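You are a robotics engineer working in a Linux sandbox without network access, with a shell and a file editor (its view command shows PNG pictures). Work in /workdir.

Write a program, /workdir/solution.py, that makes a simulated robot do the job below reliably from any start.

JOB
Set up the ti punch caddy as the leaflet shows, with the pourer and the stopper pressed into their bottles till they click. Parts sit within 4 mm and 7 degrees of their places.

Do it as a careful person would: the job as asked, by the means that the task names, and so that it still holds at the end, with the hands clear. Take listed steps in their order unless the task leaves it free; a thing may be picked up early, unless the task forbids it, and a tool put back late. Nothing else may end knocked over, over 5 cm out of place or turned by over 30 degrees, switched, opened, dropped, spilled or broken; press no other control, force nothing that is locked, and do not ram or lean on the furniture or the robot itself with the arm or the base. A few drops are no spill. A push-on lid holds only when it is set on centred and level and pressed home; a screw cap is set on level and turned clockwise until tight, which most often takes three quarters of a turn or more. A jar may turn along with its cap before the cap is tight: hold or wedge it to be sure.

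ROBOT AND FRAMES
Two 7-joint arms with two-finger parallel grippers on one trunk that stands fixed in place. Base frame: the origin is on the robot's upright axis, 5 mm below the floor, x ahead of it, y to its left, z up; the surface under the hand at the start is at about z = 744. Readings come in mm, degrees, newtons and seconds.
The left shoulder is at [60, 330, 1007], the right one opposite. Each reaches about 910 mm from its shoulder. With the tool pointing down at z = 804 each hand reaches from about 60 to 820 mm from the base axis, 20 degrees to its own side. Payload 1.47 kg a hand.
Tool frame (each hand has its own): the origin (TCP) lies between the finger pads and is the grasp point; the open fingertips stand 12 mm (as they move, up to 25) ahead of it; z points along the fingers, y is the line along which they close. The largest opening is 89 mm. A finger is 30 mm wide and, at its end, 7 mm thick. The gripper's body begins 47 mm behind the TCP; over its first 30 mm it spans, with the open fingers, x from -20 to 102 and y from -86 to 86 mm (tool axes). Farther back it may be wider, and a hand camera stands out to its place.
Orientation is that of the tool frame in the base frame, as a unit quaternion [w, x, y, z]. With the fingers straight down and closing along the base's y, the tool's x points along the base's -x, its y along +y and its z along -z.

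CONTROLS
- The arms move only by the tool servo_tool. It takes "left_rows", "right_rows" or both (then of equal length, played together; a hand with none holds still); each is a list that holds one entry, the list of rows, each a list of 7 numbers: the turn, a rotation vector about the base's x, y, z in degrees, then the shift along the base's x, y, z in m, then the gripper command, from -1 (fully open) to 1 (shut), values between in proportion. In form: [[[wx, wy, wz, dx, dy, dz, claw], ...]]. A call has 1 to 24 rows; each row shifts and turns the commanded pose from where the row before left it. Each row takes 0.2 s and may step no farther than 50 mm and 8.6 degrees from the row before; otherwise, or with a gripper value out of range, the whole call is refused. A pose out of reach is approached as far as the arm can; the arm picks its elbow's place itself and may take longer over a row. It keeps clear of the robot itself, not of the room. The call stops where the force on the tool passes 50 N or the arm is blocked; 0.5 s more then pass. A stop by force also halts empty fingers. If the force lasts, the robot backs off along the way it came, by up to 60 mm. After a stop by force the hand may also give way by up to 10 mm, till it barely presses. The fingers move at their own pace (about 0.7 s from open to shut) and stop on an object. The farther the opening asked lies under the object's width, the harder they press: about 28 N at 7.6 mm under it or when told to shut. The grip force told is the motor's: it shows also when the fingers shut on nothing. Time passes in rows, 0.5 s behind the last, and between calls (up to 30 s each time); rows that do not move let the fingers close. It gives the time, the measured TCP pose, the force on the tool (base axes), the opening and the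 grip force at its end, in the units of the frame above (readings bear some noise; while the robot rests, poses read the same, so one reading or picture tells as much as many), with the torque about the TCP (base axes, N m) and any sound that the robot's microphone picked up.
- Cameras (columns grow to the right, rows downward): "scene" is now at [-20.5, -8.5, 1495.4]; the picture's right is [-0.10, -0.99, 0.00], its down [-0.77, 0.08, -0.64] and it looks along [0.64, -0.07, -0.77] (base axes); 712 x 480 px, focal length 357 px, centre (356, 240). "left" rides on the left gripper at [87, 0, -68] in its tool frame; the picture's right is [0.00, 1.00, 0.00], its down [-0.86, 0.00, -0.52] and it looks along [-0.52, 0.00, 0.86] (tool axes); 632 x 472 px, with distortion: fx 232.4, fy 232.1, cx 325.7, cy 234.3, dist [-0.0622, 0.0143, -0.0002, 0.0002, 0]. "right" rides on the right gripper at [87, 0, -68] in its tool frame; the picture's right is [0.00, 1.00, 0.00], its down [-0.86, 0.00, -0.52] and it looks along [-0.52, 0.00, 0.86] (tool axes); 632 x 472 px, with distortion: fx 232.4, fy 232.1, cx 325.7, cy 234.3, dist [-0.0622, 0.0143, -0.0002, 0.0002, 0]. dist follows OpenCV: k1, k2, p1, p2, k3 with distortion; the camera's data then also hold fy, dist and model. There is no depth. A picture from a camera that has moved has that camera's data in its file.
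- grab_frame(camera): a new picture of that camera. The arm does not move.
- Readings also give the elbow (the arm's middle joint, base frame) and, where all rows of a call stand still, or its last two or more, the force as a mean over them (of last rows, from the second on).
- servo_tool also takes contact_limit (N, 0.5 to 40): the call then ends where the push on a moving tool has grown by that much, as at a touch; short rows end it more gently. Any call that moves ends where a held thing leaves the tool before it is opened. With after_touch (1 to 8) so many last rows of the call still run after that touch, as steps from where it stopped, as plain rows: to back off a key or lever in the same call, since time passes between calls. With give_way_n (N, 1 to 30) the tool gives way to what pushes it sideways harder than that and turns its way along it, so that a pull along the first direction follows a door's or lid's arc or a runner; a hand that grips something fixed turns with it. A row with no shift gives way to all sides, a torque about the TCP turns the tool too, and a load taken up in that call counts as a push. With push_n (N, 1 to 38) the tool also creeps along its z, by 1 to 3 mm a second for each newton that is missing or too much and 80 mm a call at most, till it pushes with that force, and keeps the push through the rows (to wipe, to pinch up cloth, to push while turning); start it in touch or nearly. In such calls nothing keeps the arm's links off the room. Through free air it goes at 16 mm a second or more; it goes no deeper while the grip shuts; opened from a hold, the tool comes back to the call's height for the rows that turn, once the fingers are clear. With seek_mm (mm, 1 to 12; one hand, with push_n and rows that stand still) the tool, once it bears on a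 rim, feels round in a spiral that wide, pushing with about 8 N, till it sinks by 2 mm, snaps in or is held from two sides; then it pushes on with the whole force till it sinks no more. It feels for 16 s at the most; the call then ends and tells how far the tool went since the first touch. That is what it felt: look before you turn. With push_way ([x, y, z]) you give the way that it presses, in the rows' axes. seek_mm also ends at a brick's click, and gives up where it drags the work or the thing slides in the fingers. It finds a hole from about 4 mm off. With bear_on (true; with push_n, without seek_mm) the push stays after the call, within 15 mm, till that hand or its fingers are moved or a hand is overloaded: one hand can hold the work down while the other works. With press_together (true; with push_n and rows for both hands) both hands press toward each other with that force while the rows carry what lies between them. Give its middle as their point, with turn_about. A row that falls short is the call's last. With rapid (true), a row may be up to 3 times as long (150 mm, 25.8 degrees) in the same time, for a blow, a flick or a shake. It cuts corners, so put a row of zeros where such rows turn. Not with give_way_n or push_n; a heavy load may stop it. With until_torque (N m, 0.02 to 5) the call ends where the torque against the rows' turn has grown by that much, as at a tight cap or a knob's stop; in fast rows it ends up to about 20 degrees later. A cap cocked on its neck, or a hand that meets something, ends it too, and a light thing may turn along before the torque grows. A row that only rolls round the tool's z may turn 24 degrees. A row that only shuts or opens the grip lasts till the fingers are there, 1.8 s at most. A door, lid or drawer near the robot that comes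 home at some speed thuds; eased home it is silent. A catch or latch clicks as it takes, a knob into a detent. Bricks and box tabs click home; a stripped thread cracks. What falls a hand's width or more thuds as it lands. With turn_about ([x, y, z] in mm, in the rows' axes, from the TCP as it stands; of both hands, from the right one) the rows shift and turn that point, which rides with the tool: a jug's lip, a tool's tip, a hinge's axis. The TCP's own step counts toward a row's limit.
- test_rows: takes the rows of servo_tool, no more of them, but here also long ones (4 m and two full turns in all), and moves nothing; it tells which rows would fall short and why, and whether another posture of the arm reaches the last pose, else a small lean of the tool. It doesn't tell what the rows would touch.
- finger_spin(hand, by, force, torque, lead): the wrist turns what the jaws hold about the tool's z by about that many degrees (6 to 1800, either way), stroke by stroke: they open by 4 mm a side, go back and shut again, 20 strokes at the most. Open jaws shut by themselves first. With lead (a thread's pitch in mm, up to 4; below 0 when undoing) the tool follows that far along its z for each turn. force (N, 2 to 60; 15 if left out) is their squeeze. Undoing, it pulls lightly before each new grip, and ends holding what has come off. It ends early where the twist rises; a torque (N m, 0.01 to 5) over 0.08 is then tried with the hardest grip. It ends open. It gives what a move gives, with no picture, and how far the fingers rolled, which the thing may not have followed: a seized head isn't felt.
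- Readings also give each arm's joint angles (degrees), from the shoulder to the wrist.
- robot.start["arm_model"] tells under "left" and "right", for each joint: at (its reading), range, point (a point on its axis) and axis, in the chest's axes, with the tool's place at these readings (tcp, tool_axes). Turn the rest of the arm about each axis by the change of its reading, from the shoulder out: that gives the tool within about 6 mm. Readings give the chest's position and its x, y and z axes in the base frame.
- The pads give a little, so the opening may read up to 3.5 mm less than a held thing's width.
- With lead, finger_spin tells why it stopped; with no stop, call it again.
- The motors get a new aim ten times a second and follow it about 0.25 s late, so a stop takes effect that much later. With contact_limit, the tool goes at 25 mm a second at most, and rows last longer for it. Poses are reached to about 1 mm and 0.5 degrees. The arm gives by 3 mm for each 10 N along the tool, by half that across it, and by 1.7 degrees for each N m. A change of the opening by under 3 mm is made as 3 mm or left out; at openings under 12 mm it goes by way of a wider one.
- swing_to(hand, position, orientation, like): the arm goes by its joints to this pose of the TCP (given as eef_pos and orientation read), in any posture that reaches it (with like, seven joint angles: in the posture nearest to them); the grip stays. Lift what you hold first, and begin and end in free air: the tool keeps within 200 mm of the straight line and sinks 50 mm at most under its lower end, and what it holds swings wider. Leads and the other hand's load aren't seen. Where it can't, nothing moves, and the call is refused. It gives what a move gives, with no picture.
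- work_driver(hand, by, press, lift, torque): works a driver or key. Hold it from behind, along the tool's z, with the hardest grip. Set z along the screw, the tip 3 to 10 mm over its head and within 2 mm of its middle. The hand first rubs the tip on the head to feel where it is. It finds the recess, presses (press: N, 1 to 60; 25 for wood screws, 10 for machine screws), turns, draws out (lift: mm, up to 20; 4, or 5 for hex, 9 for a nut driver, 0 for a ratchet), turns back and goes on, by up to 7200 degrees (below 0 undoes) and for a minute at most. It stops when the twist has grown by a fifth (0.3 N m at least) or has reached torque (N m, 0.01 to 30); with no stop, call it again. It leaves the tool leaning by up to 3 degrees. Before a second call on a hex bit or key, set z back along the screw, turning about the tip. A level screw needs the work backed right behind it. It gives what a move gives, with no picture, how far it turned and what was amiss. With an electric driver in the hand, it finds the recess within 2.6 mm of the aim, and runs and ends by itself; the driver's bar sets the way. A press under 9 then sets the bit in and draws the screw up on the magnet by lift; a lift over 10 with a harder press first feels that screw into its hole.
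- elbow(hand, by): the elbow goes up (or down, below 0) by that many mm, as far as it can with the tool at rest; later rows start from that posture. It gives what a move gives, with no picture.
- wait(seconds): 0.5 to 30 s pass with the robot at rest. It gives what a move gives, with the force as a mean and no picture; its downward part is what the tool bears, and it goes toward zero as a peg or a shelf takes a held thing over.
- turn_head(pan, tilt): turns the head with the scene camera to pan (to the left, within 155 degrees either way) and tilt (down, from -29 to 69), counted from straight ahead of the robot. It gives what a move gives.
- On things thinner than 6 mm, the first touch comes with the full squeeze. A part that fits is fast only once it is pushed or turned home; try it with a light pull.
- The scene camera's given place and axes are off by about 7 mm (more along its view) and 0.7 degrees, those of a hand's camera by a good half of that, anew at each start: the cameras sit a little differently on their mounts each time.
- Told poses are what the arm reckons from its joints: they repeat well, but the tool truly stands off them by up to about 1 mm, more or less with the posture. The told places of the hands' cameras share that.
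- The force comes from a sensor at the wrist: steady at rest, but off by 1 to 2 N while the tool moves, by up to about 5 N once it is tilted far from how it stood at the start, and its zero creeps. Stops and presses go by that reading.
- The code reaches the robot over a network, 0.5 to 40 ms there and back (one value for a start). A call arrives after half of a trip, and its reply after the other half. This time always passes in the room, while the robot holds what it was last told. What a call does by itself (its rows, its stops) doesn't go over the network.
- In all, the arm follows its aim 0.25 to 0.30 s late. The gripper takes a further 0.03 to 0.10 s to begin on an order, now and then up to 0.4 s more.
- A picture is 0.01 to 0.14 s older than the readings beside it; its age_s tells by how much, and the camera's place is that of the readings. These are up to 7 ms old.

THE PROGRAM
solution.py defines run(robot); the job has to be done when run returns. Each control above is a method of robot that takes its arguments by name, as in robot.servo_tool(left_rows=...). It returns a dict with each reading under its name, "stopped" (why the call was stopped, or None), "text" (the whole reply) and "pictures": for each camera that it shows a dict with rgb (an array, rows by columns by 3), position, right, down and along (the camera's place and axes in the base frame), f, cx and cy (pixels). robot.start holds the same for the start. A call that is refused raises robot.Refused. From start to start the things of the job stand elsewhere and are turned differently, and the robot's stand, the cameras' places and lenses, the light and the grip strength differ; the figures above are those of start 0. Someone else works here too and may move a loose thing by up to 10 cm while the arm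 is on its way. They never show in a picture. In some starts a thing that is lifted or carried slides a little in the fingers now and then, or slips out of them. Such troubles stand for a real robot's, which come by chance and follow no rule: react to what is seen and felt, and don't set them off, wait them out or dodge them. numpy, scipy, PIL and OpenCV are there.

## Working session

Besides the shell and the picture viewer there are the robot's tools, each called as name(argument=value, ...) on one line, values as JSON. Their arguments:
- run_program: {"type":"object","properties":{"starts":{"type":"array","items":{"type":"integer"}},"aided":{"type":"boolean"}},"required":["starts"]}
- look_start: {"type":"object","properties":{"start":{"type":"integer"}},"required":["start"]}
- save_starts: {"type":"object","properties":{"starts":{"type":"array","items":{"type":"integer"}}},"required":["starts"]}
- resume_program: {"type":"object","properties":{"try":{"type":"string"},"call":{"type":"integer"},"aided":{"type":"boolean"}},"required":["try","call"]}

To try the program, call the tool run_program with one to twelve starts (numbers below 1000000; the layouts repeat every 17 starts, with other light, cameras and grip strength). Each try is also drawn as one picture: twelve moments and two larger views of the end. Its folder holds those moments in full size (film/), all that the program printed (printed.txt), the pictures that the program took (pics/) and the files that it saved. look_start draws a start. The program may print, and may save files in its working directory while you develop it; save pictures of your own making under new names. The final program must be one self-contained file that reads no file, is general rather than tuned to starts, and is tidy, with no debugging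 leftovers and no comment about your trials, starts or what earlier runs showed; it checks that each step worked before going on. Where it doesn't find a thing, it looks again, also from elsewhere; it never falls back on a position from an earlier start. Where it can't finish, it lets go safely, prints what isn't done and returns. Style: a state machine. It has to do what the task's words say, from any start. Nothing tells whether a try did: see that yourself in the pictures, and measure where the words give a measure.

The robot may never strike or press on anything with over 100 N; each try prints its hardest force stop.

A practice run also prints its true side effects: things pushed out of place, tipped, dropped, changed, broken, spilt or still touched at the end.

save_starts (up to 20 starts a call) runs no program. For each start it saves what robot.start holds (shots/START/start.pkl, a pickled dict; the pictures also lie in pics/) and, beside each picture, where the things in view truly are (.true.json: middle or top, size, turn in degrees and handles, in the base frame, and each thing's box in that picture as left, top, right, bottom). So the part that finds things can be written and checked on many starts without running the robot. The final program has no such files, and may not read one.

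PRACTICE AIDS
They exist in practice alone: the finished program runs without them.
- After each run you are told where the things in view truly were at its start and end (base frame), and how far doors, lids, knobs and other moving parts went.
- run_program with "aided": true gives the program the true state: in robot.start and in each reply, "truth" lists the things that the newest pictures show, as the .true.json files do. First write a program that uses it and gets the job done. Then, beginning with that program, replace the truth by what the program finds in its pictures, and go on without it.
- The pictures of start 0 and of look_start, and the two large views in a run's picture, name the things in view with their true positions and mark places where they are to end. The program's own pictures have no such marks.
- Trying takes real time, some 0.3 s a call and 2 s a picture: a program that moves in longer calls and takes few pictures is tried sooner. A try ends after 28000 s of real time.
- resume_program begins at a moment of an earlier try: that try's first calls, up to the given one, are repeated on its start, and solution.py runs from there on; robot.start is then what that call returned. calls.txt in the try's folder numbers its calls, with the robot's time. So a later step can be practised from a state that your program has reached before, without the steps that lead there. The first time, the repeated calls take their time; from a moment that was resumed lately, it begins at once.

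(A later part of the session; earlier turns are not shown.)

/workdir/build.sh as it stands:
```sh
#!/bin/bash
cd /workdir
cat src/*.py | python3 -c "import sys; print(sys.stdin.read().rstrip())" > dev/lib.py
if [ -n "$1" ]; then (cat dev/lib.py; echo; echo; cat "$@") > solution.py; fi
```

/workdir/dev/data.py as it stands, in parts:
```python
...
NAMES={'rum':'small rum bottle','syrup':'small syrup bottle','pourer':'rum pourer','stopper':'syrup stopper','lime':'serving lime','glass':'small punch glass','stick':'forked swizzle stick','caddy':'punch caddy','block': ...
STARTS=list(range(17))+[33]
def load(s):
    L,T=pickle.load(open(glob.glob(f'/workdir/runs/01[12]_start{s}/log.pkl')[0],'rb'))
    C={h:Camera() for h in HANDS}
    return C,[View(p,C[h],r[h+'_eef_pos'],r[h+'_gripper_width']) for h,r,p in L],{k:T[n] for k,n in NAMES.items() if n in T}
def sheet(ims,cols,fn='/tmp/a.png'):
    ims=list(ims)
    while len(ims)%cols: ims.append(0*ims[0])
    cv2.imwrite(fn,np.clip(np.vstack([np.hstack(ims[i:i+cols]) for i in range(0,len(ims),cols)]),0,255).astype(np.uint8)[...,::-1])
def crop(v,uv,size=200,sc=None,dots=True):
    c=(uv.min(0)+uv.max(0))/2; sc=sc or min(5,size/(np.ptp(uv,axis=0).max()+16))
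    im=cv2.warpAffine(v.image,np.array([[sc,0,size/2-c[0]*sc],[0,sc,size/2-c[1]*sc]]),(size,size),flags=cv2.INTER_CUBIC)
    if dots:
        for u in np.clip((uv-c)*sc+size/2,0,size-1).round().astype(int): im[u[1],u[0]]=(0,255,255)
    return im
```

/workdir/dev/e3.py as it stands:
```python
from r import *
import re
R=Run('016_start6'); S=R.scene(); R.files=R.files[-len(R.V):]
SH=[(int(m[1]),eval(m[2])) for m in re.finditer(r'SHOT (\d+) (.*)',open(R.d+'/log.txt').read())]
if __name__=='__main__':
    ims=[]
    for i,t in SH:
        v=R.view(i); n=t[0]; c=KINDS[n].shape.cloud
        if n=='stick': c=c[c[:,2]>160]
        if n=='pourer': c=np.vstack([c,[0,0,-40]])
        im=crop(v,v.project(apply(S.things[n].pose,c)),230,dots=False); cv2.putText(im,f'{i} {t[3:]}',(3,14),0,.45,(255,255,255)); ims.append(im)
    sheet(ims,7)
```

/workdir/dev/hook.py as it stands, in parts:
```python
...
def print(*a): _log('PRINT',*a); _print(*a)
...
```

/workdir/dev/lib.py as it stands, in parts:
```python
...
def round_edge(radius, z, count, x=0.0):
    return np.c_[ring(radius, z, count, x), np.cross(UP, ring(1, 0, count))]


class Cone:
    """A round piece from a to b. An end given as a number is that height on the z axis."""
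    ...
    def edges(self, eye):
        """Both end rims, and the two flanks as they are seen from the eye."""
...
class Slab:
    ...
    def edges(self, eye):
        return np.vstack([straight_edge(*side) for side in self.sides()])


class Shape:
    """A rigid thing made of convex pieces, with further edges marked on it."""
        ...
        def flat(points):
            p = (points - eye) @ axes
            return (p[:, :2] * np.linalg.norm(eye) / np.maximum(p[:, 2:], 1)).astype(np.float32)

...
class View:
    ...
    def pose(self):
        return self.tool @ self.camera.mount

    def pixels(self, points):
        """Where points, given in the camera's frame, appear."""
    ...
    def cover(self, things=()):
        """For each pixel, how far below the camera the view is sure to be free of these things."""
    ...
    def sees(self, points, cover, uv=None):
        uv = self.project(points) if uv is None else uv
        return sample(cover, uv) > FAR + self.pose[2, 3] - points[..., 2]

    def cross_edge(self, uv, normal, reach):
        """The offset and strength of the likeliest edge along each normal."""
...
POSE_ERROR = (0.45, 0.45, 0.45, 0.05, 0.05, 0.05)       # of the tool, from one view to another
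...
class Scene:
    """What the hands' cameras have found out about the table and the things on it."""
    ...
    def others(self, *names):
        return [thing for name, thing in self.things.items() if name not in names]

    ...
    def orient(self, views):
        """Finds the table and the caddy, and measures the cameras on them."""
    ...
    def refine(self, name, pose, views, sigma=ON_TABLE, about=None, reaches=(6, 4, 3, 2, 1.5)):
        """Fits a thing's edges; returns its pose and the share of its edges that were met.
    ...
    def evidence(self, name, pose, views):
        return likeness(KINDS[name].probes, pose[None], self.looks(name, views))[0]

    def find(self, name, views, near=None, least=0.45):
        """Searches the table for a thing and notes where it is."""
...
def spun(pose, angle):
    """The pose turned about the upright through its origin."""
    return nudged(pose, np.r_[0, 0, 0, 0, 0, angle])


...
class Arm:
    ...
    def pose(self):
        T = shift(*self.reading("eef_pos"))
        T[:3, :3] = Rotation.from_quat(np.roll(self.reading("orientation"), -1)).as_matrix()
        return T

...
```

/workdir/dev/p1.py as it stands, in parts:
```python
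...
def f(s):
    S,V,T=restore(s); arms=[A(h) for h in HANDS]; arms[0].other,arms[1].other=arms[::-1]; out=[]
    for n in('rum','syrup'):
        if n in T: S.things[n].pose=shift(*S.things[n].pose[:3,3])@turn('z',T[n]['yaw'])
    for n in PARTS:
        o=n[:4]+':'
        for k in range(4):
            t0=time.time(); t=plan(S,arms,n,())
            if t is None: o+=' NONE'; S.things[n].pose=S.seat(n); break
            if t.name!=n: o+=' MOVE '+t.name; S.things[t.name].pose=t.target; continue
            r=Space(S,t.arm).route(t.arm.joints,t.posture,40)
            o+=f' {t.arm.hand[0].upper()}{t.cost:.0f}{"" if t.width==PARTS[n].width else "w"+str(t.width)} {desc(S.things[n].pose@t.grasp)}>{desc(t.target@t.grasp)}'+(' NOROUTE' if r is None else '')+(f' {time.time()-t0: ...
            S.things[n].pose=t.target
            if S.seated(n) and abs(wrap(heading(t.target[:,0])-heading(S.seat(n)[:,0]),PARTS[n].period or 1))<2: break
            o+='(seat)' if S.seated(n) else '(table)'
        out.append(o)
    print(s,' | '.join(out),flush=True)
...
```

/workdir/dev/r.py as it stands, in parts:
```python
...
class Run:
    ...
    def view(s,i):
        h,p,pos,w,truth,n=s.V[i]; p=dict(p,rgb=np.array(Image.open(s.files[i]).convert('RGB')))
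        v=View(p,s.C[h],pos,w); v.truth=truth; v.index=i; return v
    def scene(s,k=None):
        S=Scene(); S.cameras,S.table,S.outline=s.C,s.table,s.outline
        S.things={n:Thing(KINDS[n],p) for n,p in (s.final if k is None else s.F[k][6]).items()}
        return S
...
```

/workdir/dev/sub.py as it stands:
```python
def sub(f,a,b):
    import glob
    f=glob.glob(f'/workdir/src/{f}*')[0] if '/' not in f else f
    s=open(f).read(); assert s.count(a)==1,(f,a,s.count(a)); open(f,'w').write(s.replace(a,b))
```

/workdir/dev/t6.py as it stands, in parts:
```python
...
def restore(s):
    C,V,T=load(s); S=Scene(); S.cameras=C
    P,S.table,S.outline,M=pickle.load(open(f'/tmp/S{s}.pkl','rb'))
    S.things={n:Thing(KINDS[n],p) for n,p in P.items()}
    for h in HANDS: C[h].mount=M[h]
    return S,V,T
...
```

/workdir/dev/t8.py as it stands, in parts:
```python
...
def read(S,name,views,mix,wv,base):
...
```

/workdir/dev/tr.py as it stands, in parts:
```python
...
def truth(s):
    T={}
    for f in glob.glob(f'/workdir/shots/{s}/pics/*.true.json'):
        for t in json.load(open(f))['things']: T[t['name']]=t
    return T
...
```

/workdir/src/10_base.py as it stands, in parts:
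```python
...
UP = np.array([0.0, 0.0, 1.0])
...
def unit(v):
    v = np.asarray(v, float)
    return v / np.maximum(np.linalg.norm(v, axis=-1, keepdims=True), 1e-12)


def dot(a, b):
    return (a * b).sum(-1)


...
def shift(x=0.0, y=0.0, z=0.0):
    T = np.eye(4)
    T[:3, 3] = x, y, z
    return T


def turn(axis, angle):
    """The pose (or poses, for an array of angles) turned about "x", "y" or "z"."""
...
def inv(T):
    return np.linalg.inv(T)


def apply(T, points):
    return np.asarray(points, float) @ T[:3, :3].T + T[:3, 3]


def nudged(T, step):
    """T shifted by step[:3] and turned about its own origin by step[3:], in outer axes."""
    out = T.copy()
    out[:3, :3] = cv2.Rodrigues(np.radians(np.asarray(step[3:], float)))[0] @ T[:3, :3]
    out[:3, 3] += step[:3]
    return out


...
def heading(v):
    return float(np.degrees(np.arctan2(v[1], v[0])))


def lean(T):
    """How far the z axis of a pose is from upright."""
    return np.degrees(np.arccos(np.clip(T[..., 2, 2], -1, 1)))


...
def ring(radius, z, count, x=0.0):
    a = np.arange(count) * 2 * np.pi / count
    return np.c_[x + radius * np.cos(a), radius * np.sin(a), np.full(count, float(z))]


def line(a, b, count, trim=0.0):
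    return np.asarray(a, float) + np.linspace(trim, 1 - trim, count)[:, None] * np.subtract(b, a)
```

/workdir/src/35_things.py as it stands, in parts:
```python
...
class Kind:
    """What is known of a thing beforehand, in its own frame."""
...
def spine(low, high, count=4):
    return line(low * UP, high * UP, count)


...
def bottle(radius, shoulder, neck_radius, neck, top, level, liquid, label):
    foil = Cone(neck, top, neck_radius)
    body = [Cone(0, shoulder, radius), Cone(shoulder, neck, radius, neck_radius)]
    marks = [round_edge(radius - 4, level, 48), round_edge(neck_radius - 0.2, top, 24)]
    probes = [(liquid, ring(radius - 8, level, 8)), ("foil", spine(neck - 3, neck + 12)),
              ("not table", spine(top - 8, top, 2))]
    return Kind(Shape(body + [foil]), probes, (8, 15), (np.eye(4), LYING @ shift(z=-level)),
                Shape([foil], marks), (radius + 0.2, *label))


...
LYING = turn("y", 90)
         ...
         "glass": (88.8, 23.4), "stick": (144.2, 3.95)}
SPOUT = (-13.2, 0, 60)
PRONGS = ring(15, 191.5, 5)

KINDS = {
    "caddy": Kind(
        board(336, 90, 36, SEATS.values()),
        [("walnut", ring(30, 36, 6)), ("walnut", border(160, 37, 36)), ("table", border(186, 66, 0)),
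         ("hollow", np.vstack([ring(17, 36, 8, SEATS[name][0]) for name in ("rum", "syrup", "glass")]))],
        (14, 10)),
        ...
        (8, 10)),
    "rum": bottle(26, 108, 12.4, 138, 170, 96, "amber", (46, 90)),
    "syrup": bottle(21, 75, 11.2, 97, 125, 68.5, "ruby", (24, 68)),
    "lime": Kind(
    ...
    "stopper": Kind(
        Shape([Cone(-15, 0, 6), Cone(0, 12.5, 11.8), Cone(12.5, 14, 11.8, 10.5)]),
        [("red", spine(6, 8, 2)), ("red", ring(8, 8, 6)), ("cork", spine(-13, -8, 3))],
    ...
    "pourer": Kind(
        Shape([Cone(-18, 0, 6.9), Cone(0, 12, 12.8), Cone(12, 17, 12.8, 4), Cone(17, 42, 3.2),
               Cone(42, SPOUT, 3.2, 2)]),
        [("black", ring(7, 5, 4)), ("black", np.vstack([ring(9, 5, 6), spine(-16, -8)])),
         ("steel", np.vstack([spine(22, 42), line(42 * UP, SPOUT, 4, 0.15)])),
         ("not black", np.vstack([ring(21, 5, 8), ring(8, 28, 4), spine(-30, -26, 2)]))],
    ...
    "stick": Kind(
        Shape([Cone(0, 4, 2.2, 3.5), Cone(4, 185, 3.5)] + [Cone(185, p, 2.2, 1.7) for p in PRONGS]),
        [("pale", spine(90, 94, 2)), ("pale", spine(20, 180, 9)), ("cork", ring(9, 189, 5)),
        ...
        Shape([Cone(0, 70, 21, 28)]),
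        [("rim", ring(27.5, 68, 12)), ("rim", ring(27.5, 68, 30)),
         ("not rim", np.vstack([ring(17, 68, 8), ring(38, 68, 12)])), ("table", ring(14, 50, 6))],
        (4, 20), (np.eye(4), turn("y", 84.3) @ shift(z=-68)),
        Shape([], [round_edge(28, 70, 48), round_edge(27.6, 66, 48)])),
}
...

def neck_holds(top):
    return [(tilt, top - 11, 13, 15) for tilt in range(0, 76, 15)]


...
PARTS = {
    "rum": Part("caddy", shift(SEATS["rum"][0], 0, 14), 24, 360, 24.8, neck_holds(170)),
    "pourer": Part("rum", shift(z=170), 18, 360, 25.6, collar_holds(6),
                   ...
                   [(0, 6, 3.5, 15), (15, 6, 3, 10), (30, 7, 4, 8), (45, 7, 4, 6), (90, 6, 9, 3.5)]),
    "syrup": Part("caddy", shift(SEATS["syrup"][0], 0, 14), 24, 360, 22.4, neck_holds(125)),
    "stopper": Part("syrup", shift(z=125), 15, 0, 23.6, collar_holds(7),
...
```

View /tmp/a.png

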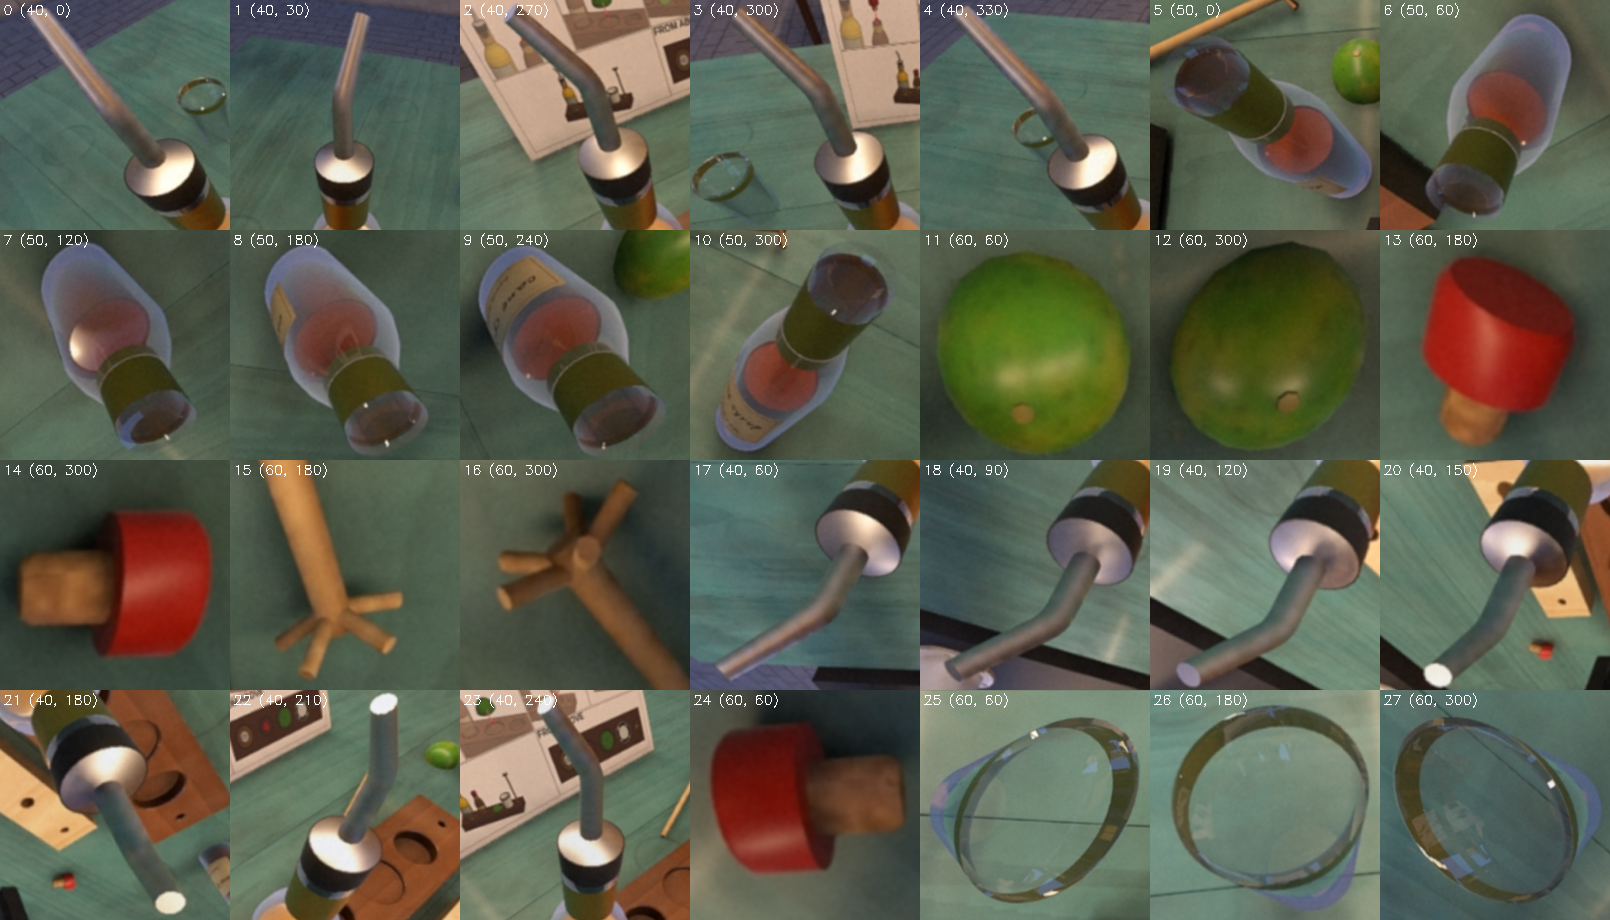

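```bash
cd /workdir/dev && cat > e4.py <<'E'
from e3 import *
def metro(name,make,p,ps,groups,reaches=(6,4,3,3,2,2,1.5,1.5),tilt=.01):
    # groups: list of (scene,pose,views)
    p=np.array(p,float); p0=p.copy(); k=len(p); items=[(g,v,v.cover(G[0].others(name))) for g,G in enumerate(groups) for v in G[2]]
    sig=np.r_[ps,(3,3,1,tilt,tilt,10)*len(groups),np.array(POSE_ERROR*len(items))*1.5]+1e-4; x=np.zeros(len(sig)); o=k+6*len(groups)
    for reach in reaches:
        Js,ms,ws=[],[],[]; sh=make(*(p0+x[:k])); shs=[make(*(p0+x[:k]+.02*e)) for e in np.eye(k)]; ims=[]
        for j,(g,v,cov) in enumerate(items):
            def T(x): return inv(nudged(v.pose,x[o+6*j:o+6*j+6]))@nudged(groups[g][1],x[k+6*g:k+6*g+6])
            T0=T(x); eye=inv(T0)[:3,3]; e=sh.edges(eye); e=e[v.sees(apply(v.pose@T0,e[:,:3]),cov)]
            uv=v.pixels(apply(T0,e[:,:3])); nr=unit(v.pixels(apply(T0,e[:,:3]+.1*e[:,3:]))-uv)[:,::-1]*(1,-1)
            off,st=v.cross_edge(uv,nr,reach); w=np.clip((st-3)/15,0,1); J=np.zeros((len(e),len(x)))
            for a,s2 in enumerate(shs):
                e2=s2.edges(eye); d,i=cKDTree(e2).query(e); w=w*(d<.1); J[:,a]=dot(v.pixels(apply(T0,e2[i,:3]))-uv,nr)/.02*(d<.1)
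            for a in [*range(k+6*g,k+6*g+6),*range(o+6*j,o+6*j+6)]:
                x2=x.copy(); x2[a]+=1e-3; J[:,a]=dot(v.pixels(apply(T(x2),e[:,:3]))-uv,nr)/1e-3
            Js.append(J);ms.append(-off);ws.append(w); ims.append(crop(v,uv,320))
        J,m,w=np.vstack(Js),np.hstack(ms),np.hstack(ws); s=0*x
        for _ in range(8):
            W=4*w/(1+((m+J@s)/(reach/3))**2)**2; H=J.T@(J*W[:,None])+np.diag(sig**-2); s=-np.linalg.solve(H,J.T@(W*m)+x/sig**2)
        x+=s
    print(name,p0+x[:k],'sd',np.sqrt(np.diag(inv(H)))[:k],'met',np.mean((np.abs(m+J@s)<.9)&(w>.1)).round(2))
    out=[]
    for g,G in enumerate(groups):
        P=nudged(G[1],x[k+6*g:k+6*g+6]); out.append(P); print('  ',P[:3,3]-G[0].table*UP,round(heading(P[:,0]),1),lean(P).round(1),G[2][0].truth.get(NAMES[name]))
    print('  view err rms',x[o:].reshape(-1,6).std(0))
    return ims,out
def vs(n): return [R.view(i) for i,t in SH if t[0]==n]
def G(n): return [(S,S.things[n].pose,vs(n))]
if __name__=='__main__':
    ims=[]
    def pourer(rc,hc,r0,r1,zb,r2,xt,zt,xb): return Shape([Cone(0,hc,rc),Cone(hc,17,rc,3.5),Cone(17,(xb,0,zb),r0,r1),Cone((xb,0,zb),(xt,0,zt),r1,r2)])
    ims+=metro('pourer',pourer,(12.8,12,3.2,3,42,2,-13.2,59,0),[1]*9,G('pourer'),tilt=2)[0][::3]
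    def neck(r,z0,z1,rl,top,rq,zq): return Shape([Cone(z0,z1,r)],[round_edge(r,z1,24),round_edge(rl,top,24),round_edge(rq,zq,48)])
    R2=Run('015_start6')
    ims+=metro('syrup',neck,(11.4,103,121,11,125,17,68.5),[1,2,2,1,.01,1,2],G('syrup'))[0][:6]
    ims+=metro('rum',neck,(12.3,142,166,12,170,22,96),[1,2,2,1,.01,1,2],[(R2.scene(16),R2.F[16][6]['rum'],[R2.view(i) for i in (11,12,13,14,15,18)])])[0][1:]
    ims+=metro('stopper',lambda r,l,R,h:Shape([Cone(-l,0,r),Cone(0,h,R)]),(6,15,11.8,14),[1]*4,G('stopper'),tilt=1)[0][:1]
    ims+=metro('glass',lambda r,r2,z:Shape([],[round_edge(r,70,48),round_edge(r2,z,48)]),(28,27.6,66),[1]*3,G('glass'))[0][:2]
    ims+=metro('stick',lambda r,z,a,b,R,Z:Shape([Cone(100,185,r)]+[Cone(z,q,a,b) for q in ring(R,Z,5)]),(3.5,185,2.2,1.7,15,191.5),[1]*6,G('stick'),tilt=3)[0]
    sheet(ims,5)
E
python3 e4.py
```

```text
pourer [ 12.72  12.29   4.09   3.45  40.35   2.33 -12.62  59.99  -0.42] sd [0.04 0.47 0.04 0.02 0.46 0.02 0.25 0.46 0.17] met 0.73
   [636.89 129.89 185.27] -105.0 1.2 {'name': 'rum pourer', 'centre': [637.0, 130.0, 950.0], 'size': [28.0, 26.0, 80.0], 'yaw': -105.0, 'tilt': 0, 'foot_top_z': [910.0, 989.0]}
  view err rms [0.49 0.45 0.28 0.02 0.02 0.01]
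syrup [ 11.27 102.44 120.93  11.06 125.    17.23  69.78] sd [0.04 0.11 0.06 0.05 0.01 0.07 0.22] met 0.82
   [ 641.39 -301.2     0.46] -127.5 0.0 {'name': 'small syrup bottle', 'centre': [641.0, -301.0, 805.0], 'size': [42.0, 42.0, 125.0], 'yaw': -129.0, 'tilt': 0, 'foot_top_z': [743.0, 868.0]}
  view err rms [0.19 0.15 0.13 0.01 0.01 0.  ]
rum [ 12.62 140.13 165.96  12.48 170.    22.2   97.62] sd [0.03 0.11 0.07 0.05 0.01 0.06 0.2 ] met 0.86
   [636.51 129.56  13.91] -90.0 0.0 {'name': 'small rum bottle', 'centre': [637.0, 130.0, 842.0], 'size': [52.0, 52.0, 170.0], 'yaw': -92.0, 'tilt': 0, 'foot_top_z': [757.0, 927.0]}
  view err rms [0.29 0.5  0.4  0.02 0.02 0.  ]
stopper [ 6.06 13.94 11.87 13.32] sd [0.05 0.13 0.08 0.13] met 0.82
   [ 470.9  -178.17   11.91] 143.7 90.2 {'name': 'syrup stopper', 'centre': [471.0, -178.0, 755.0], 'size': [24.0, 24.0, 29.0], 'yaw': 143.0, 'tilt': 90, 'foot_top_z': [743.0, 767.0]}
  view err rms [0.16 0.22 0.41 0.01 0.01 0.01]
glass [28.02 28.03 69.97] sd [0.16 0.16 0.05] met 0.91
   [755.56 296.37  -0.68] 24.1 0.0 {'name': 'small punch glass', 'centre': [756.0, 297.0, 778.0], 'size': [56.0, 56.0, 70.0], 'yaw': 176.0, 'tilt': 0, 'foot_top_z': [743.0, 813.0]}
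  view err rms [0.21 0.13 0.06 0.01 0.   0.  ]
stick [  3.68 185.73   1.59   1.83  14.79 191.35] sd [0.04 0.45 0.09 0.05 0.13 0.45] met 0.87
   [722.25 -78.98   5.23] -70.6 86.8 {'name': 'forked swizzle stick', 'centre': [756.0, -170.0, 751.0], 'size': [30.0, 31.0, 194.0], 'yaw': -70.0, 'tilt': 87, 'foot_top_z': [731.0, 772.0]}
  view err rms [0.11 0.17 0.08 0.01 0.   0.02]
```

View /tmp/a.png

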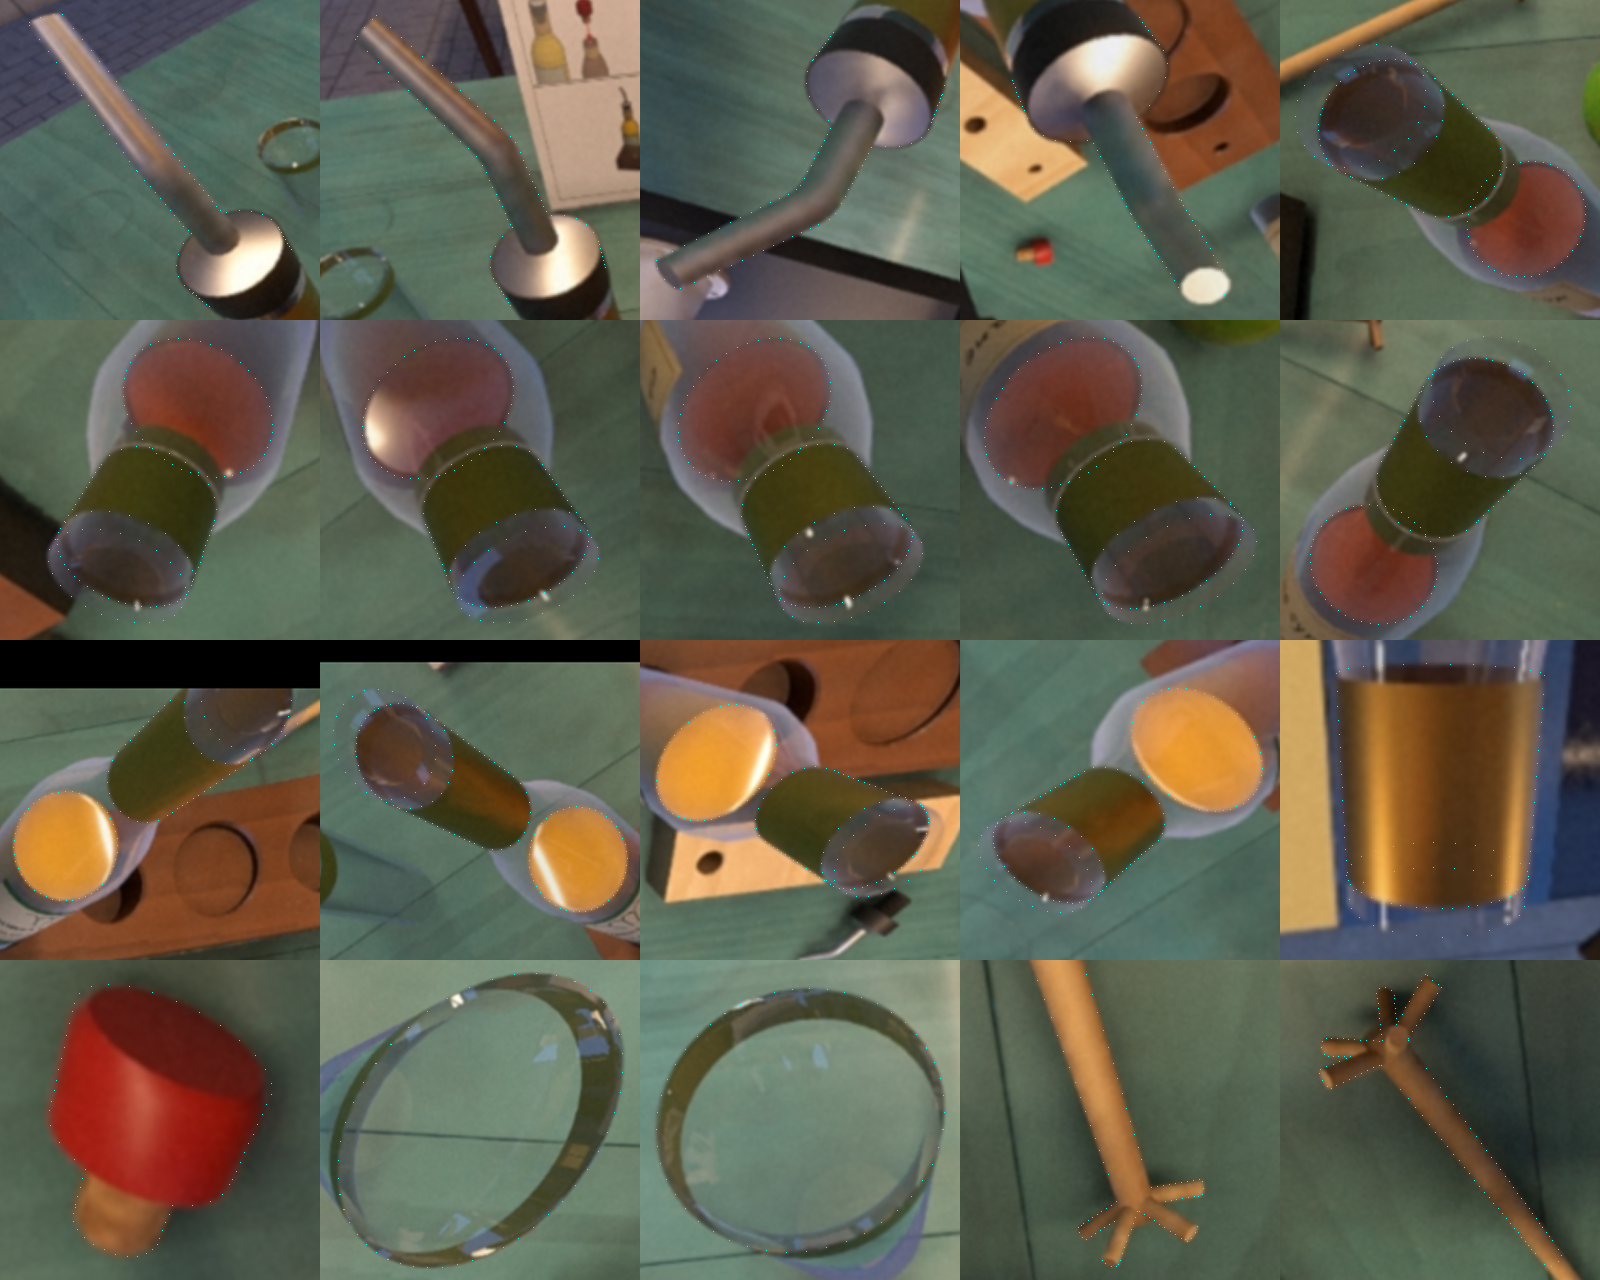

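```bash
cd /workdir/dev && python3 - <<'E'
from sub import sub
sub('30','''        found = list(self.marks)
''','''        found = list(self.marks)
        for piece, hull in zip(self.pieces, hulls):
            back = ((piece.hull - eye) @ along).max() + 1
            found = [mark[[depth < back or cv2.pointPolygonTest(hull, p, False) < 0 for depth, p in
                           zip((mark[:, :3] - eye) @ along, flat(mark[:, :3]).tolist())]] for mark in found]
''')
E
cd .. && ./build.sh && cd dev && cat > e5.py <<'E'
from e4 import *
ims=[]
def pourer(rc,hc,r0,r1,zb,r2,xt,zt,xb,z0): return Shape([Cone(z0,hc,rc),Cone(hc,16,rc,4),Cone(16,zb,r0,r1),Cone(zb,(xb,0,zb+5),r1,r1-.2),Cone((xb,0,zb+5),(xt,0,zt),r1-.2,r2)],[round_edge(rc,hc,24)])
a,P=metro('pourer',pourer,(12.8,12,4,3.5,38,2.3,-13.2,60,-1.3,0),[1,.01]+[1]*8,G('pourer'),tilt=.01); ims+=a[::3]
Gs=[]
for tag,k in(('015_start6',23),('015_start9',17),('014_start6',22)):
    Q=Run(tag); Gs.append((Q.scene(k),Q.F[k][5][0],[Q.view(Q.F[k][2][0]),Q.view(2),Q.view(6)]))
def p2(r,l,r2,z0,rc): s=pourer(rc,12,4.1,3.5,38,2.3,-13.6,60,-1.3,z0); return Shape([Cone(-l,-l+2,r2,r),Cone(-l+2,0,r)]+s.pieces,s.marks)
ims+=metro('pourer',p2,(6.8,18,5.5,0,12.7),[1]*5,Gs,tilt=.5)[0][::3]
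ims+=metro('glass',lambda r,r2,z:Shape([],[round_edge(r,70,48),round_edge(r2,z,48)]),(28,27.3,64),[1]*3,G('glass'),reaches=(3,2,2,1.5,1.5))[0]
def lime(a,b,c,d,e,f): return Shape([Cone(0,6,a,b),Cone(6,12,b,c),Cone(12,17,c,d),Cone(17,21,d,e),Cone(21,24,e,f)])
ims+=metro('lime',lime,(26,25.2,22.5,18.4,12.6,4),[1]*6,G('lime'))[0]
sheet(ims,4)
E
python3 e5.py
```

```text
pourer [ 12.29  12.     4.1    3.54  37.67   2.32 -12.    59.64  -1.66   0.03] sd [0.03 0.01 0.04 0.02 0.11 0.02 0.05 0.13 0.05 1.  ] met 0.81
   [636.99 129.38 185.7 ] -105.5 0.3 {'name': 'rum pourer', 'centre': [637.0, 130.0, 950.0], 'size': [28.0, 26.0, 80.0], 'yaw': -105.0, 'tilt': 0, 'foot_top_z': [910.0, 989.0]}
  view err rms [0.35 0.51 0.29 0.02 0.03 0.01]
pourer [ 6.91 17.46  5.59  0.05 12.72] sd [0.05 0.13 0.13 0.15 0.05] met 0.72
   [472.33 -85.33  13.1 ] -123.4 90.1 {'name': 'rum pourer', 'centre': [454.0, -74.0, 755.0], 'size': [28.0, 26.0, 80.0], 'yaw': -123.0, 'tilt': 90, 'foot_top_z': [736.0, 773.0]}
   [655.35 246.57  12.59] 106.8 90.1 {'name': 'rum pourer', 'centre': [676.0, 251.0, 755.0], 'size': [28.0, 26.0, 80.0], 'yaw': 105.0, 'tilt': 90, 'foot_top_z': [737.0, 774.0]}
   [472.35 -85.35  13.05] -123.9 90.2 {'name': 'rum pourer', 'centre': [454.0, -74.0, 755.0], 'size': [28.0, 26.0, 80.0], 'yaw': -123.0, 'tilt': 90, 'foot_top_z': [736.0, 773.0]}
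  view err rms [0.16 0.24 0.3  0.02 0.01 0.01]
glass [27.98 27.24 62.61] sd [0.16 0.16 0.08] met 0.62
   [755.88 296.74  -0.5 ] 24.0 0.0 {'name': 'small punch glass', 'centre': [756.0, 297.0, 778.0], 'size': [56.0, 56.0, 70.0], 'yaw': 176.0, 'tilt': 0, 'foot_top_z': [743.0, 813.0]}
  view err rms [0.49 0.27 0.24 0.01 0.01 0.  ]
lime [25.48 25.15 22.67 19.16 12.6   4.  ] sd [0.21 0.19 0.21 0.27 1.   1.  ] met 0.54
   [ 718.91 -317.61    0.77] 0.0 0.0 {'name': 'serving lime', 'centre': [719.0, -318.0, 755.0], 'size': [52.0, 52.0, 24.0], 'yaw': -92.0, 'tilt': 0, 'foot_top_z': [743.0, 767.0]}
  view err rms [0.12 0.28 0.12 0.01 0.   0.  ]
```

View /tmp/a.png

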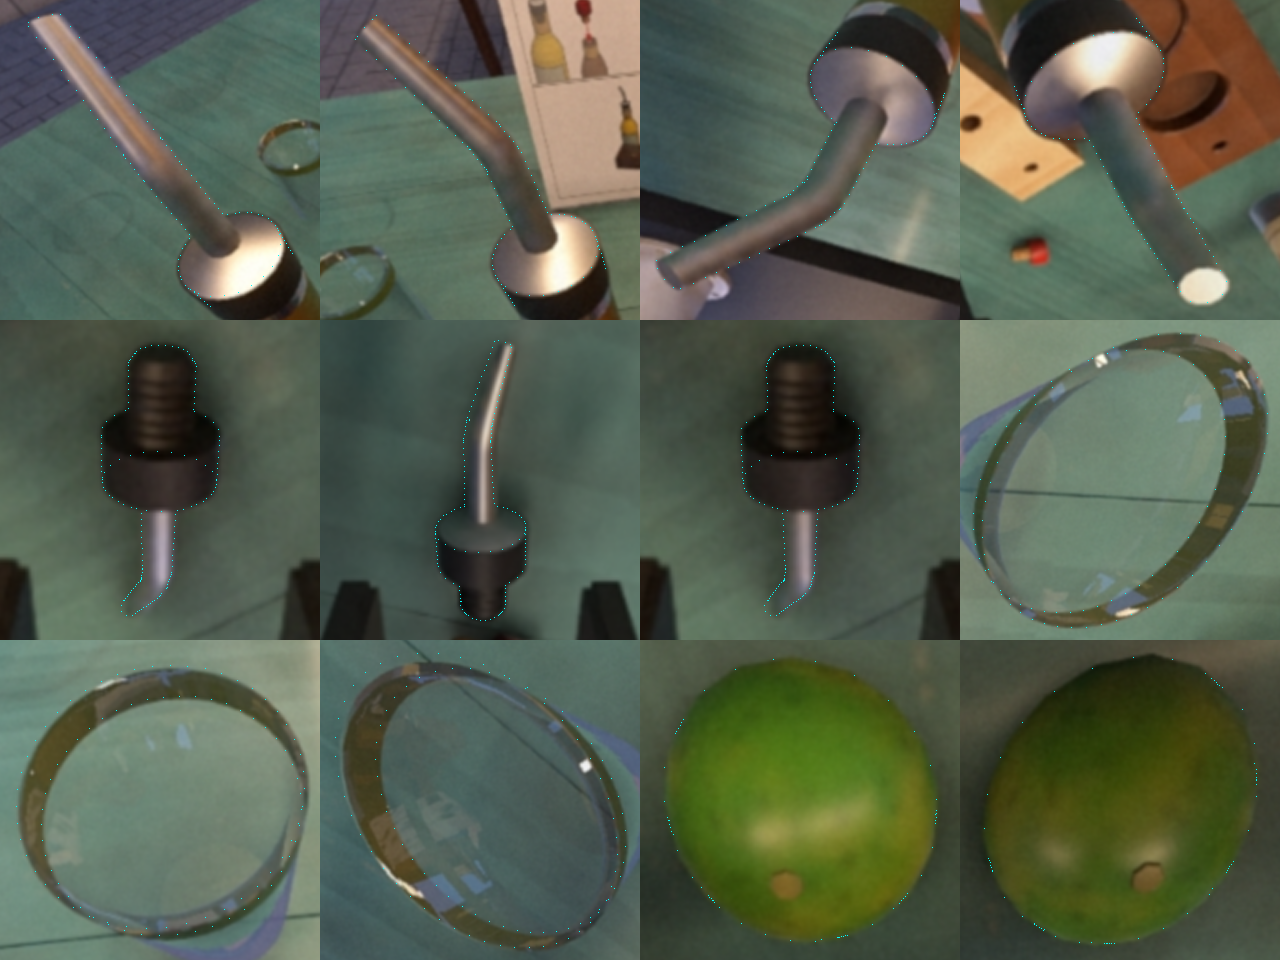

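```bash
cd /workdir/dev && python3 - <<'E'
from sub import sub
sub('35','''    foil = Cone(neck, top, neck_radius)
    body = [Cone(0, shoulder, radius), Cone(shoulder, neck, radius, neck_radius)]
    marks = [round_edge(radius - 4, level, 48), round_edge(neck_radius - 0.2, top, 24)]
    probes = [(liquid, ring(radius - 8, level, 8)), ("foil", spine(neck - 3, neck + 12)),
              ("not table", spine(top - 8, top, 2))]
    return Kind(Shape(body + [foil]), probes, (8, 15), (np.eye(4), LYING @ shift(z=-level)),
                Shape([foil], marks), (radius + 0.2, *label))''','''    body = [Cone(0, shoulder, radius), Cone(shoulder, neck, radius, neck_radius), Cone(neck, top, neck_radius)]
    marks = [round_edge(radius - 3.8, level, 48), round_edge(neck_radius, top - 4, 24),
             round_edge(neck_radius - 0.2, top, 12)]
    probes = [(liquid, ring(radius - 8, level, 8)), ("foil", spine(neck - 6, neck + 8)),
              ("not table", spine(top - 8, top, 2))]
    return Kind(Shape(body), probes, (8, 15), (np.eye(4), LYING @ shift(z=-level)),
                Shape([Cone(neck, top - 4, neck_radius)], marks), (radius + 0.2, *label))''')
sub('35','bottle(26, 108, 12.4, 138, 170, 96,','bottle(26, 108, 12.6, 140, 170, 97.6,')
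sub('35','bottle(21, 75, 11.2, 97, 125, 68.5,','bottle(21, 75, 11.3, 102.5, 125, 69.8,')
sub('35','SPOUT = (-13.2, 0, 60)','BEND, SPOUT = (-1.7, 0, 43), (-12.1, 0, 60)')
sub('35','''        Shape([Cone(-18, 0, 6.9), Cone(0, 12, 12.8), Cone(12, 17, 12.8, 4), Cone(17, 42, 3.2),
               Cone(42, SPOUT, 3.2, 2)]),''','''        Shape([Cone(-17.6, -15.5, 5.6, 6.9), Cone(-15.5, 0, 6.9), Cone(0, 12, 12.75), Cone(12, 16.5, 12.3, 4),
               Cone(16.5, 38, 4.1, 3.55), Cone(38, BEND, 3.55, 3.35), Cone(BEND, SPOUT, 3.35, 2.3)]),''')
sub('35','line(42 * UP, SPOUT, 4, 0.15)','line(BEND, SPOUT, 4, 0.15)')
sub('35','Shape([Cone(-15, 0, 6), Cone(0, 12.5, 11.8), Cone(12.5, 14, 11.8, 10.5)])','Shape([Cone(-14.5, -13, 5, 6), Cone(-13, 0, 6), Cone(0, 12.5, 11.9), Cone(12.5, 14, 11.9, 10.5)])')
sub('35','ring(15, 191.5, 5)','ring(14.8, 191.4, 5)')
sub('35','Cone(0, 4, 2.2, 3.5), Cone(4, 185, 3.5)] + [Cone(185, p, 2.2, 1.7)','Cone(0, 4, 2.2, 3.6), Cone(4, 185.5, 3.6)] + [Cone(185.5, p, 1.75)')
sub('35','round_edge(27.6, 66, 48)','round_edge(27.25, 62.8, 32)')
s=open('../src/35_things.py').read().replace('27.5, 68,','27.5, 67,').replace('17, 68,','17, 67,').replace('38, 68,','38, 67,'); open('../src/35_things.py','w').write(s)
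sub('35','''def neck_holds(top):
    return [(tilt, top - 11, 13, 15) for tilt in range(0, 76, 15)]''','''def neck_holds(z, half):
    shares = (0, 1, 2), (15, 0.9, 1.5), (30, 0.85, 1.1), (45, 0.85, 0.85), (60, 1.1, 0.85), (75, 1.3, 0.9)
    return [(tilt, z, half * tip, min(half * side, 15)) for tilt, tip, side in shares]''')
sub('35','24.8, neck_holds(170)','24.6, neck_holds(158, 12)')
sub('35','22.4, neck_holds(125)','22.2, neck_holds(116, 9)')
E
cd .. && ./build.sh && cd dev && cat > e6.py <<'E'
from e3 import *
P=S.things['pourer'].pose; P=shift(*P[:3,3])@turn('z',-105)
for tilt in(.3,1,3):
    print('tilt',tilt)
    for i,t in SH:
        if t[0]=='pourer':
            o=[S.refine('pourer',shift(*d)@spun(P,a),[R.view(i)],(1.5,1.5,1,tilt,tilt,8),reaches=(9,6,4,3,2,1.5)) for a,d in((-6,(1,0,0)),(0,(0,0,0)),(6,(0,1,0)))]
            print('  ',t[4],np.array([heading(q[:,0])+105 for q,m in o]).round(1),np.array([m for q,m in o]),end=';')
    print()
E
python3 e6.py; cat > t5.py <<'E'
from data import *
CEN={'caddy':19,'block':15,'leaflet':132,'rum':85,'syrup':62,'lime':12,'glass':35,'stick':97,'stopper':-.5,'pourer':(-1.1,0,21.7)}
def centre(n,P): c=CEN[n]; return apply(P,np.array(c) if np.ndim(c) else c*UP)
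def survey(s,log=True):
    C,V,T=load(s); S=Scene(); S.cameras=C; t0=time.time(); out=[S.orient(V)]
    for n in KINDS:
        if not S.find(n,V): out.append(n.upper()+' MISSING'); continue
        P=S.things[n].pose; e=(centre(n,P)-T[n]['centre'])[:2]-1 if n in T else [np.nan]*2
        out.append(f'{n[:4]} {100*S.evidence(n,P,V):.0f}/{100*S.refine(n,P,V,reaches=(1.5,))[1]:.0f} {np.hypot(*e):.1f}')
    if log: print(s,f'{time.time()-t0:.0f}s',*out,flush=True)
    return S,V,T
if __name__=='__main__':
    from multiprocessing import Pool
    def f(s):
        S,V,T=survey(s); pickle.dump(({n:t.pose for n,t in S.things.items()},S.table,S.outline,{h:c.mount for h,c in S.cameras.items()}),open(f'/tmp/S{s}.pkl','wb'))
    cv2.setNumThreads(1)
    Pool(2).map(f,[int(a) for a in sys.argv[1:]] or STARTS,1)
E
OMP_NUM_THREADS=1 python3 t5.py
```

```text
tilt 0.3
   0 [-0.8 -2.6 -2.6] [0.54 0.58 0.59];   30 [-2.2 -2.  -1.8] [0.77 0.77 0.79];   270 [-1.2 -0.9 -0.3] [0.92 0.91 0.93];   300 [0.7 0.9 1.2] [0.92 0.91 0.92];   330 [-1.1  0.4  1.1] [0.74 0.83 0.82];   60 [-14.6   0.7   2. ] [0.56 0.72 0.71];   90 [-0.   1.2  1.9] [0.96 0.96 0.97];   120 [-2.5 -2.   3.8] [0.96 0.95 0.88];   150 [-0.4 -0.3 -0.2] [0.9  0.91 0.91];   180 [-19.9   0.7   0.7] [0.54 0.86 0.84];   210 [-0.5 -0.1  0.2] [0.92 0.92 0.92];   240 [0.9 2.1 2.8] [0.94 0.88 0.87];
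tilt 1
   0 [-2.1 -1.9 -1.8] [0.6  0.59 0.57];   30 [-2.9 -2.6 -2.5] [0.76 0.79 0.75];   270 [-0.8 -0.3  0.5] [0.91 0.92 0.9 ];   300 [1.3 1.4 1.7] [0.89 0.89 0.88];   330 [0.3 0.5 1.7] [0.83 0.81 0.78];   60 [ 3.1 -0.9  8.8] [0.62 0.67 0.61];   90 [-1.8 -0.3  0.4] [0.96 0.97 0.96];   120 [-2.8 -2.6  0. ] [0.95 0.95 0.87];   150 [0.1 0.2 0.2] [0.88 0.87 0.88];   180 [-6.5  0.9  1.3] [0.49 0.84 0.83];   210 [-1.5 -1.2 -0.9] [0.89 0.9  0.91];   240 [1.3 3.2 4.7] [0.91 0.87 0.83];
tilt 3
   0 [-0.3  5.4  5.8] [0.56 0.58 0.61];   30 [-2.7 -2.7 -2.5] [0.76 0.76 0.74];   270 [-0.8 -0.2  0.9] [0.91 0.91 0.91];   300 [1.1 1.5 2. ] [0.89 0.88 0.88];   330 [-3.  -1.5  1.1] [0.75 0.78 0.79];   60 [ 6.3 -1.9 25.5] [0.37 0.63 0.39];   90 [-2.8 -0.8  0. ] [0.96 0.96 0.96];   120 [-2.9 -2.5 -0.2] [0.95 0.95 0.87];   150 [0.2 0.2 0.3] [0.88 0.88 0.88];   180 [-12.7   0.8   1.3] [0.54 0.84 0.82];   210 [-1.6 -1.3 -1.1] [0.89 0.9  0.91];   240 [1.6 3.5 4.7] [0.92 0.86 0.84];
1 8s True cadd 77/91 0.6 leaf 92/93 2.1 bloc 99/100 0.7 rum 52/92 1.9 syru 75/82 1.2 lime 99/100 1.2 stop 83/88 1.2 pour 86/88 1.4 stic 89/83 0.5 glas 75/84 1.2
0 8s True cadd 73/88 0.3 leaf 94/72 1.6 bloc 97/96 0.9 rum 77/87 1.3 syru 70/75 1.3 lime 99/97 0.2 stop 84/80 0.3 pour 82/82 2.0 stic 92/84 1.9 glas 78/81 0.9
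2 8s True cadd 78/89 0.2 leaf 90/84 nan bloc 86/100 0.3 rum 81/87 1.1 syru 68/81 0.0 lime 99/95 1.0 stop 72/83 0.2 pour 82/73 1.0 stic 89/88 1.2 glas 84/85 0.7
3 9s True cadd 77/91 2.3 leaf 96/72 4.1 bloc 98/98 1.6 rum 76/85 1.9 syru 46/84 1.7 lime 99/90 2.0 stop 88/73 1.9 pour 85/84 2.6 stic 93/79 3.6 glas 72/62 1.9
4 9s True cadd 76/92 0.1 leaf 93/74 2.0 bloc 99/100 1.1 rum 64/82 0.7 syru 73/79 1.2 lime 99/98 1.0 stop 82/85 1.0 pour 85/86 0.8 stic 91/90 0.4 glas 73/78 1.5
5 9s True cadd 74/94 1.5 leaf 94/88 1.1 bloc 99/100 0.6 rum 74/91 1.9 syru 62/80 0.8 lime 99/100 1.2 stop 83/82 1.5 pour 87/73 0.8 stic 93/90 0.5 glas 83/85 2.2
6 9s True cadd 72/93 0.7 leaf 97/76 2.5 bloc 99/100 0.5 rum 68/87 0.9 syru 52/82 1.1 lime 99/96 0.2 stop 91/84 0.4 pour 85/79 0.4 stic 93/90 1.5 glas 82/83 1.2
7 9s True cadd 74/81 1.1 leaf 92/80 2.4 bloc 98/96 1.1 rum 83/79 0.7 syru 55/71 1.1 lime 97/74 0.7 stop 84/73 0.6 pour 85/76 1.9 stic 90/88 1.4 glas 79/74 0.7
8 9s True cadd 76/93 1.1 leaf 94/84 2.6 bloc 98/100 1.5 rum 75/92 1.6 syru 53/79 1.0 lime 99/97 0.3 stop 87/83 1.3 pour 84/73 1.9 stic 93/90 1.4 glas 73/79 1.9
9 9s True cadd 74/86 1.2 leaf 95/85 2.0 bloc 98/98 0.6 rum 74/83 1.8 syru 53/79 0.5 lime 99/100 1.3 stop 78/73 0.8 pour 85/67 0.9 stic 90/90 0.4 glas 80/69 1.0
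10 9s True cadd 72/90 1.7 leaf 96/80 2.1 bloc 97/100 1.5 rum 60/88 1.2 syru 63/64 1.1 lime 98/92 0.3 stop 81/75 1.1 pour 82/94 0.6 stic 92/79 1.0 glas 77/76 2.8
11 7s True cadd 75/93 1.7 leaf 93/86 2.6 bloc 94/99 1.9 rum 77/90 1.6 syru 66/81 1.7 lime 99/100 2.0 stop 84/78 2.4 pour 89/77 2.0 stic 93/90 1.3 glas 79/78 1.8
12 8s True cadd 75/92 0.4 leaf 91/89 2.7 bloc 84/100 0.6 rum 78/87 1.6 syru 76/81 0.9 lime 99/100 0.9 stop 79/91 0.9 pour 82/74 1.0 stic 95/86 0.4 glas 75/78 2.1
13 8s True cadd 76/90 1.3 leaf 92/80 2.3 bloc 99/100 0.5 rum 71/89 1.0 syru 56/74 0.5 lime 100/98 0.6 stop 81/88 0.6 pour 80/71 0.5 stic 92/85 1.4 glas 79/74 0.3
14 8s True cadd 75/89 0.6 leaf 95/83 1.6 bloc 99/100 1.2 rum 70/86 1.5 syru 49/74 1.1 lime 98/87 1.0 stop 93/84 1.0 pour 85/85 1.0 stic 93/87 1.0 glas 72/67 2.0
15 8s True cadd 77/92 0.8 leaf 95/81 3.4 bloc 97/100 0.8 rum 71/88 1.6 syru 61/69 1.9 lime 99/93 1.9 stop 94/81 1.4 pour 80/78 2.1 stic 92/85 0.7 glas 79/77 1.4
16 8s True cadd 75/86 0.7 leaf 92/79 1.3 bloc 97/97 1.8 rum 74/79 0.9 syru 63/72 0.3 lime 96/93 1.1 stop 82/79 1.6 pour 80/76 1.0 stic 92/84 1.9 glas 81/76 0.5
33 7s True cadd 73/89 0.5 leaf 93/74 1.2 bloc 98/98 0.7 rum 76/87 0.7 syru 65/77 0.9 lime 97/94 1.1 stop 84/81 1.6 pour 80/81 1.0 stic 93/82 0.4 glas 83/78 0.9
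```

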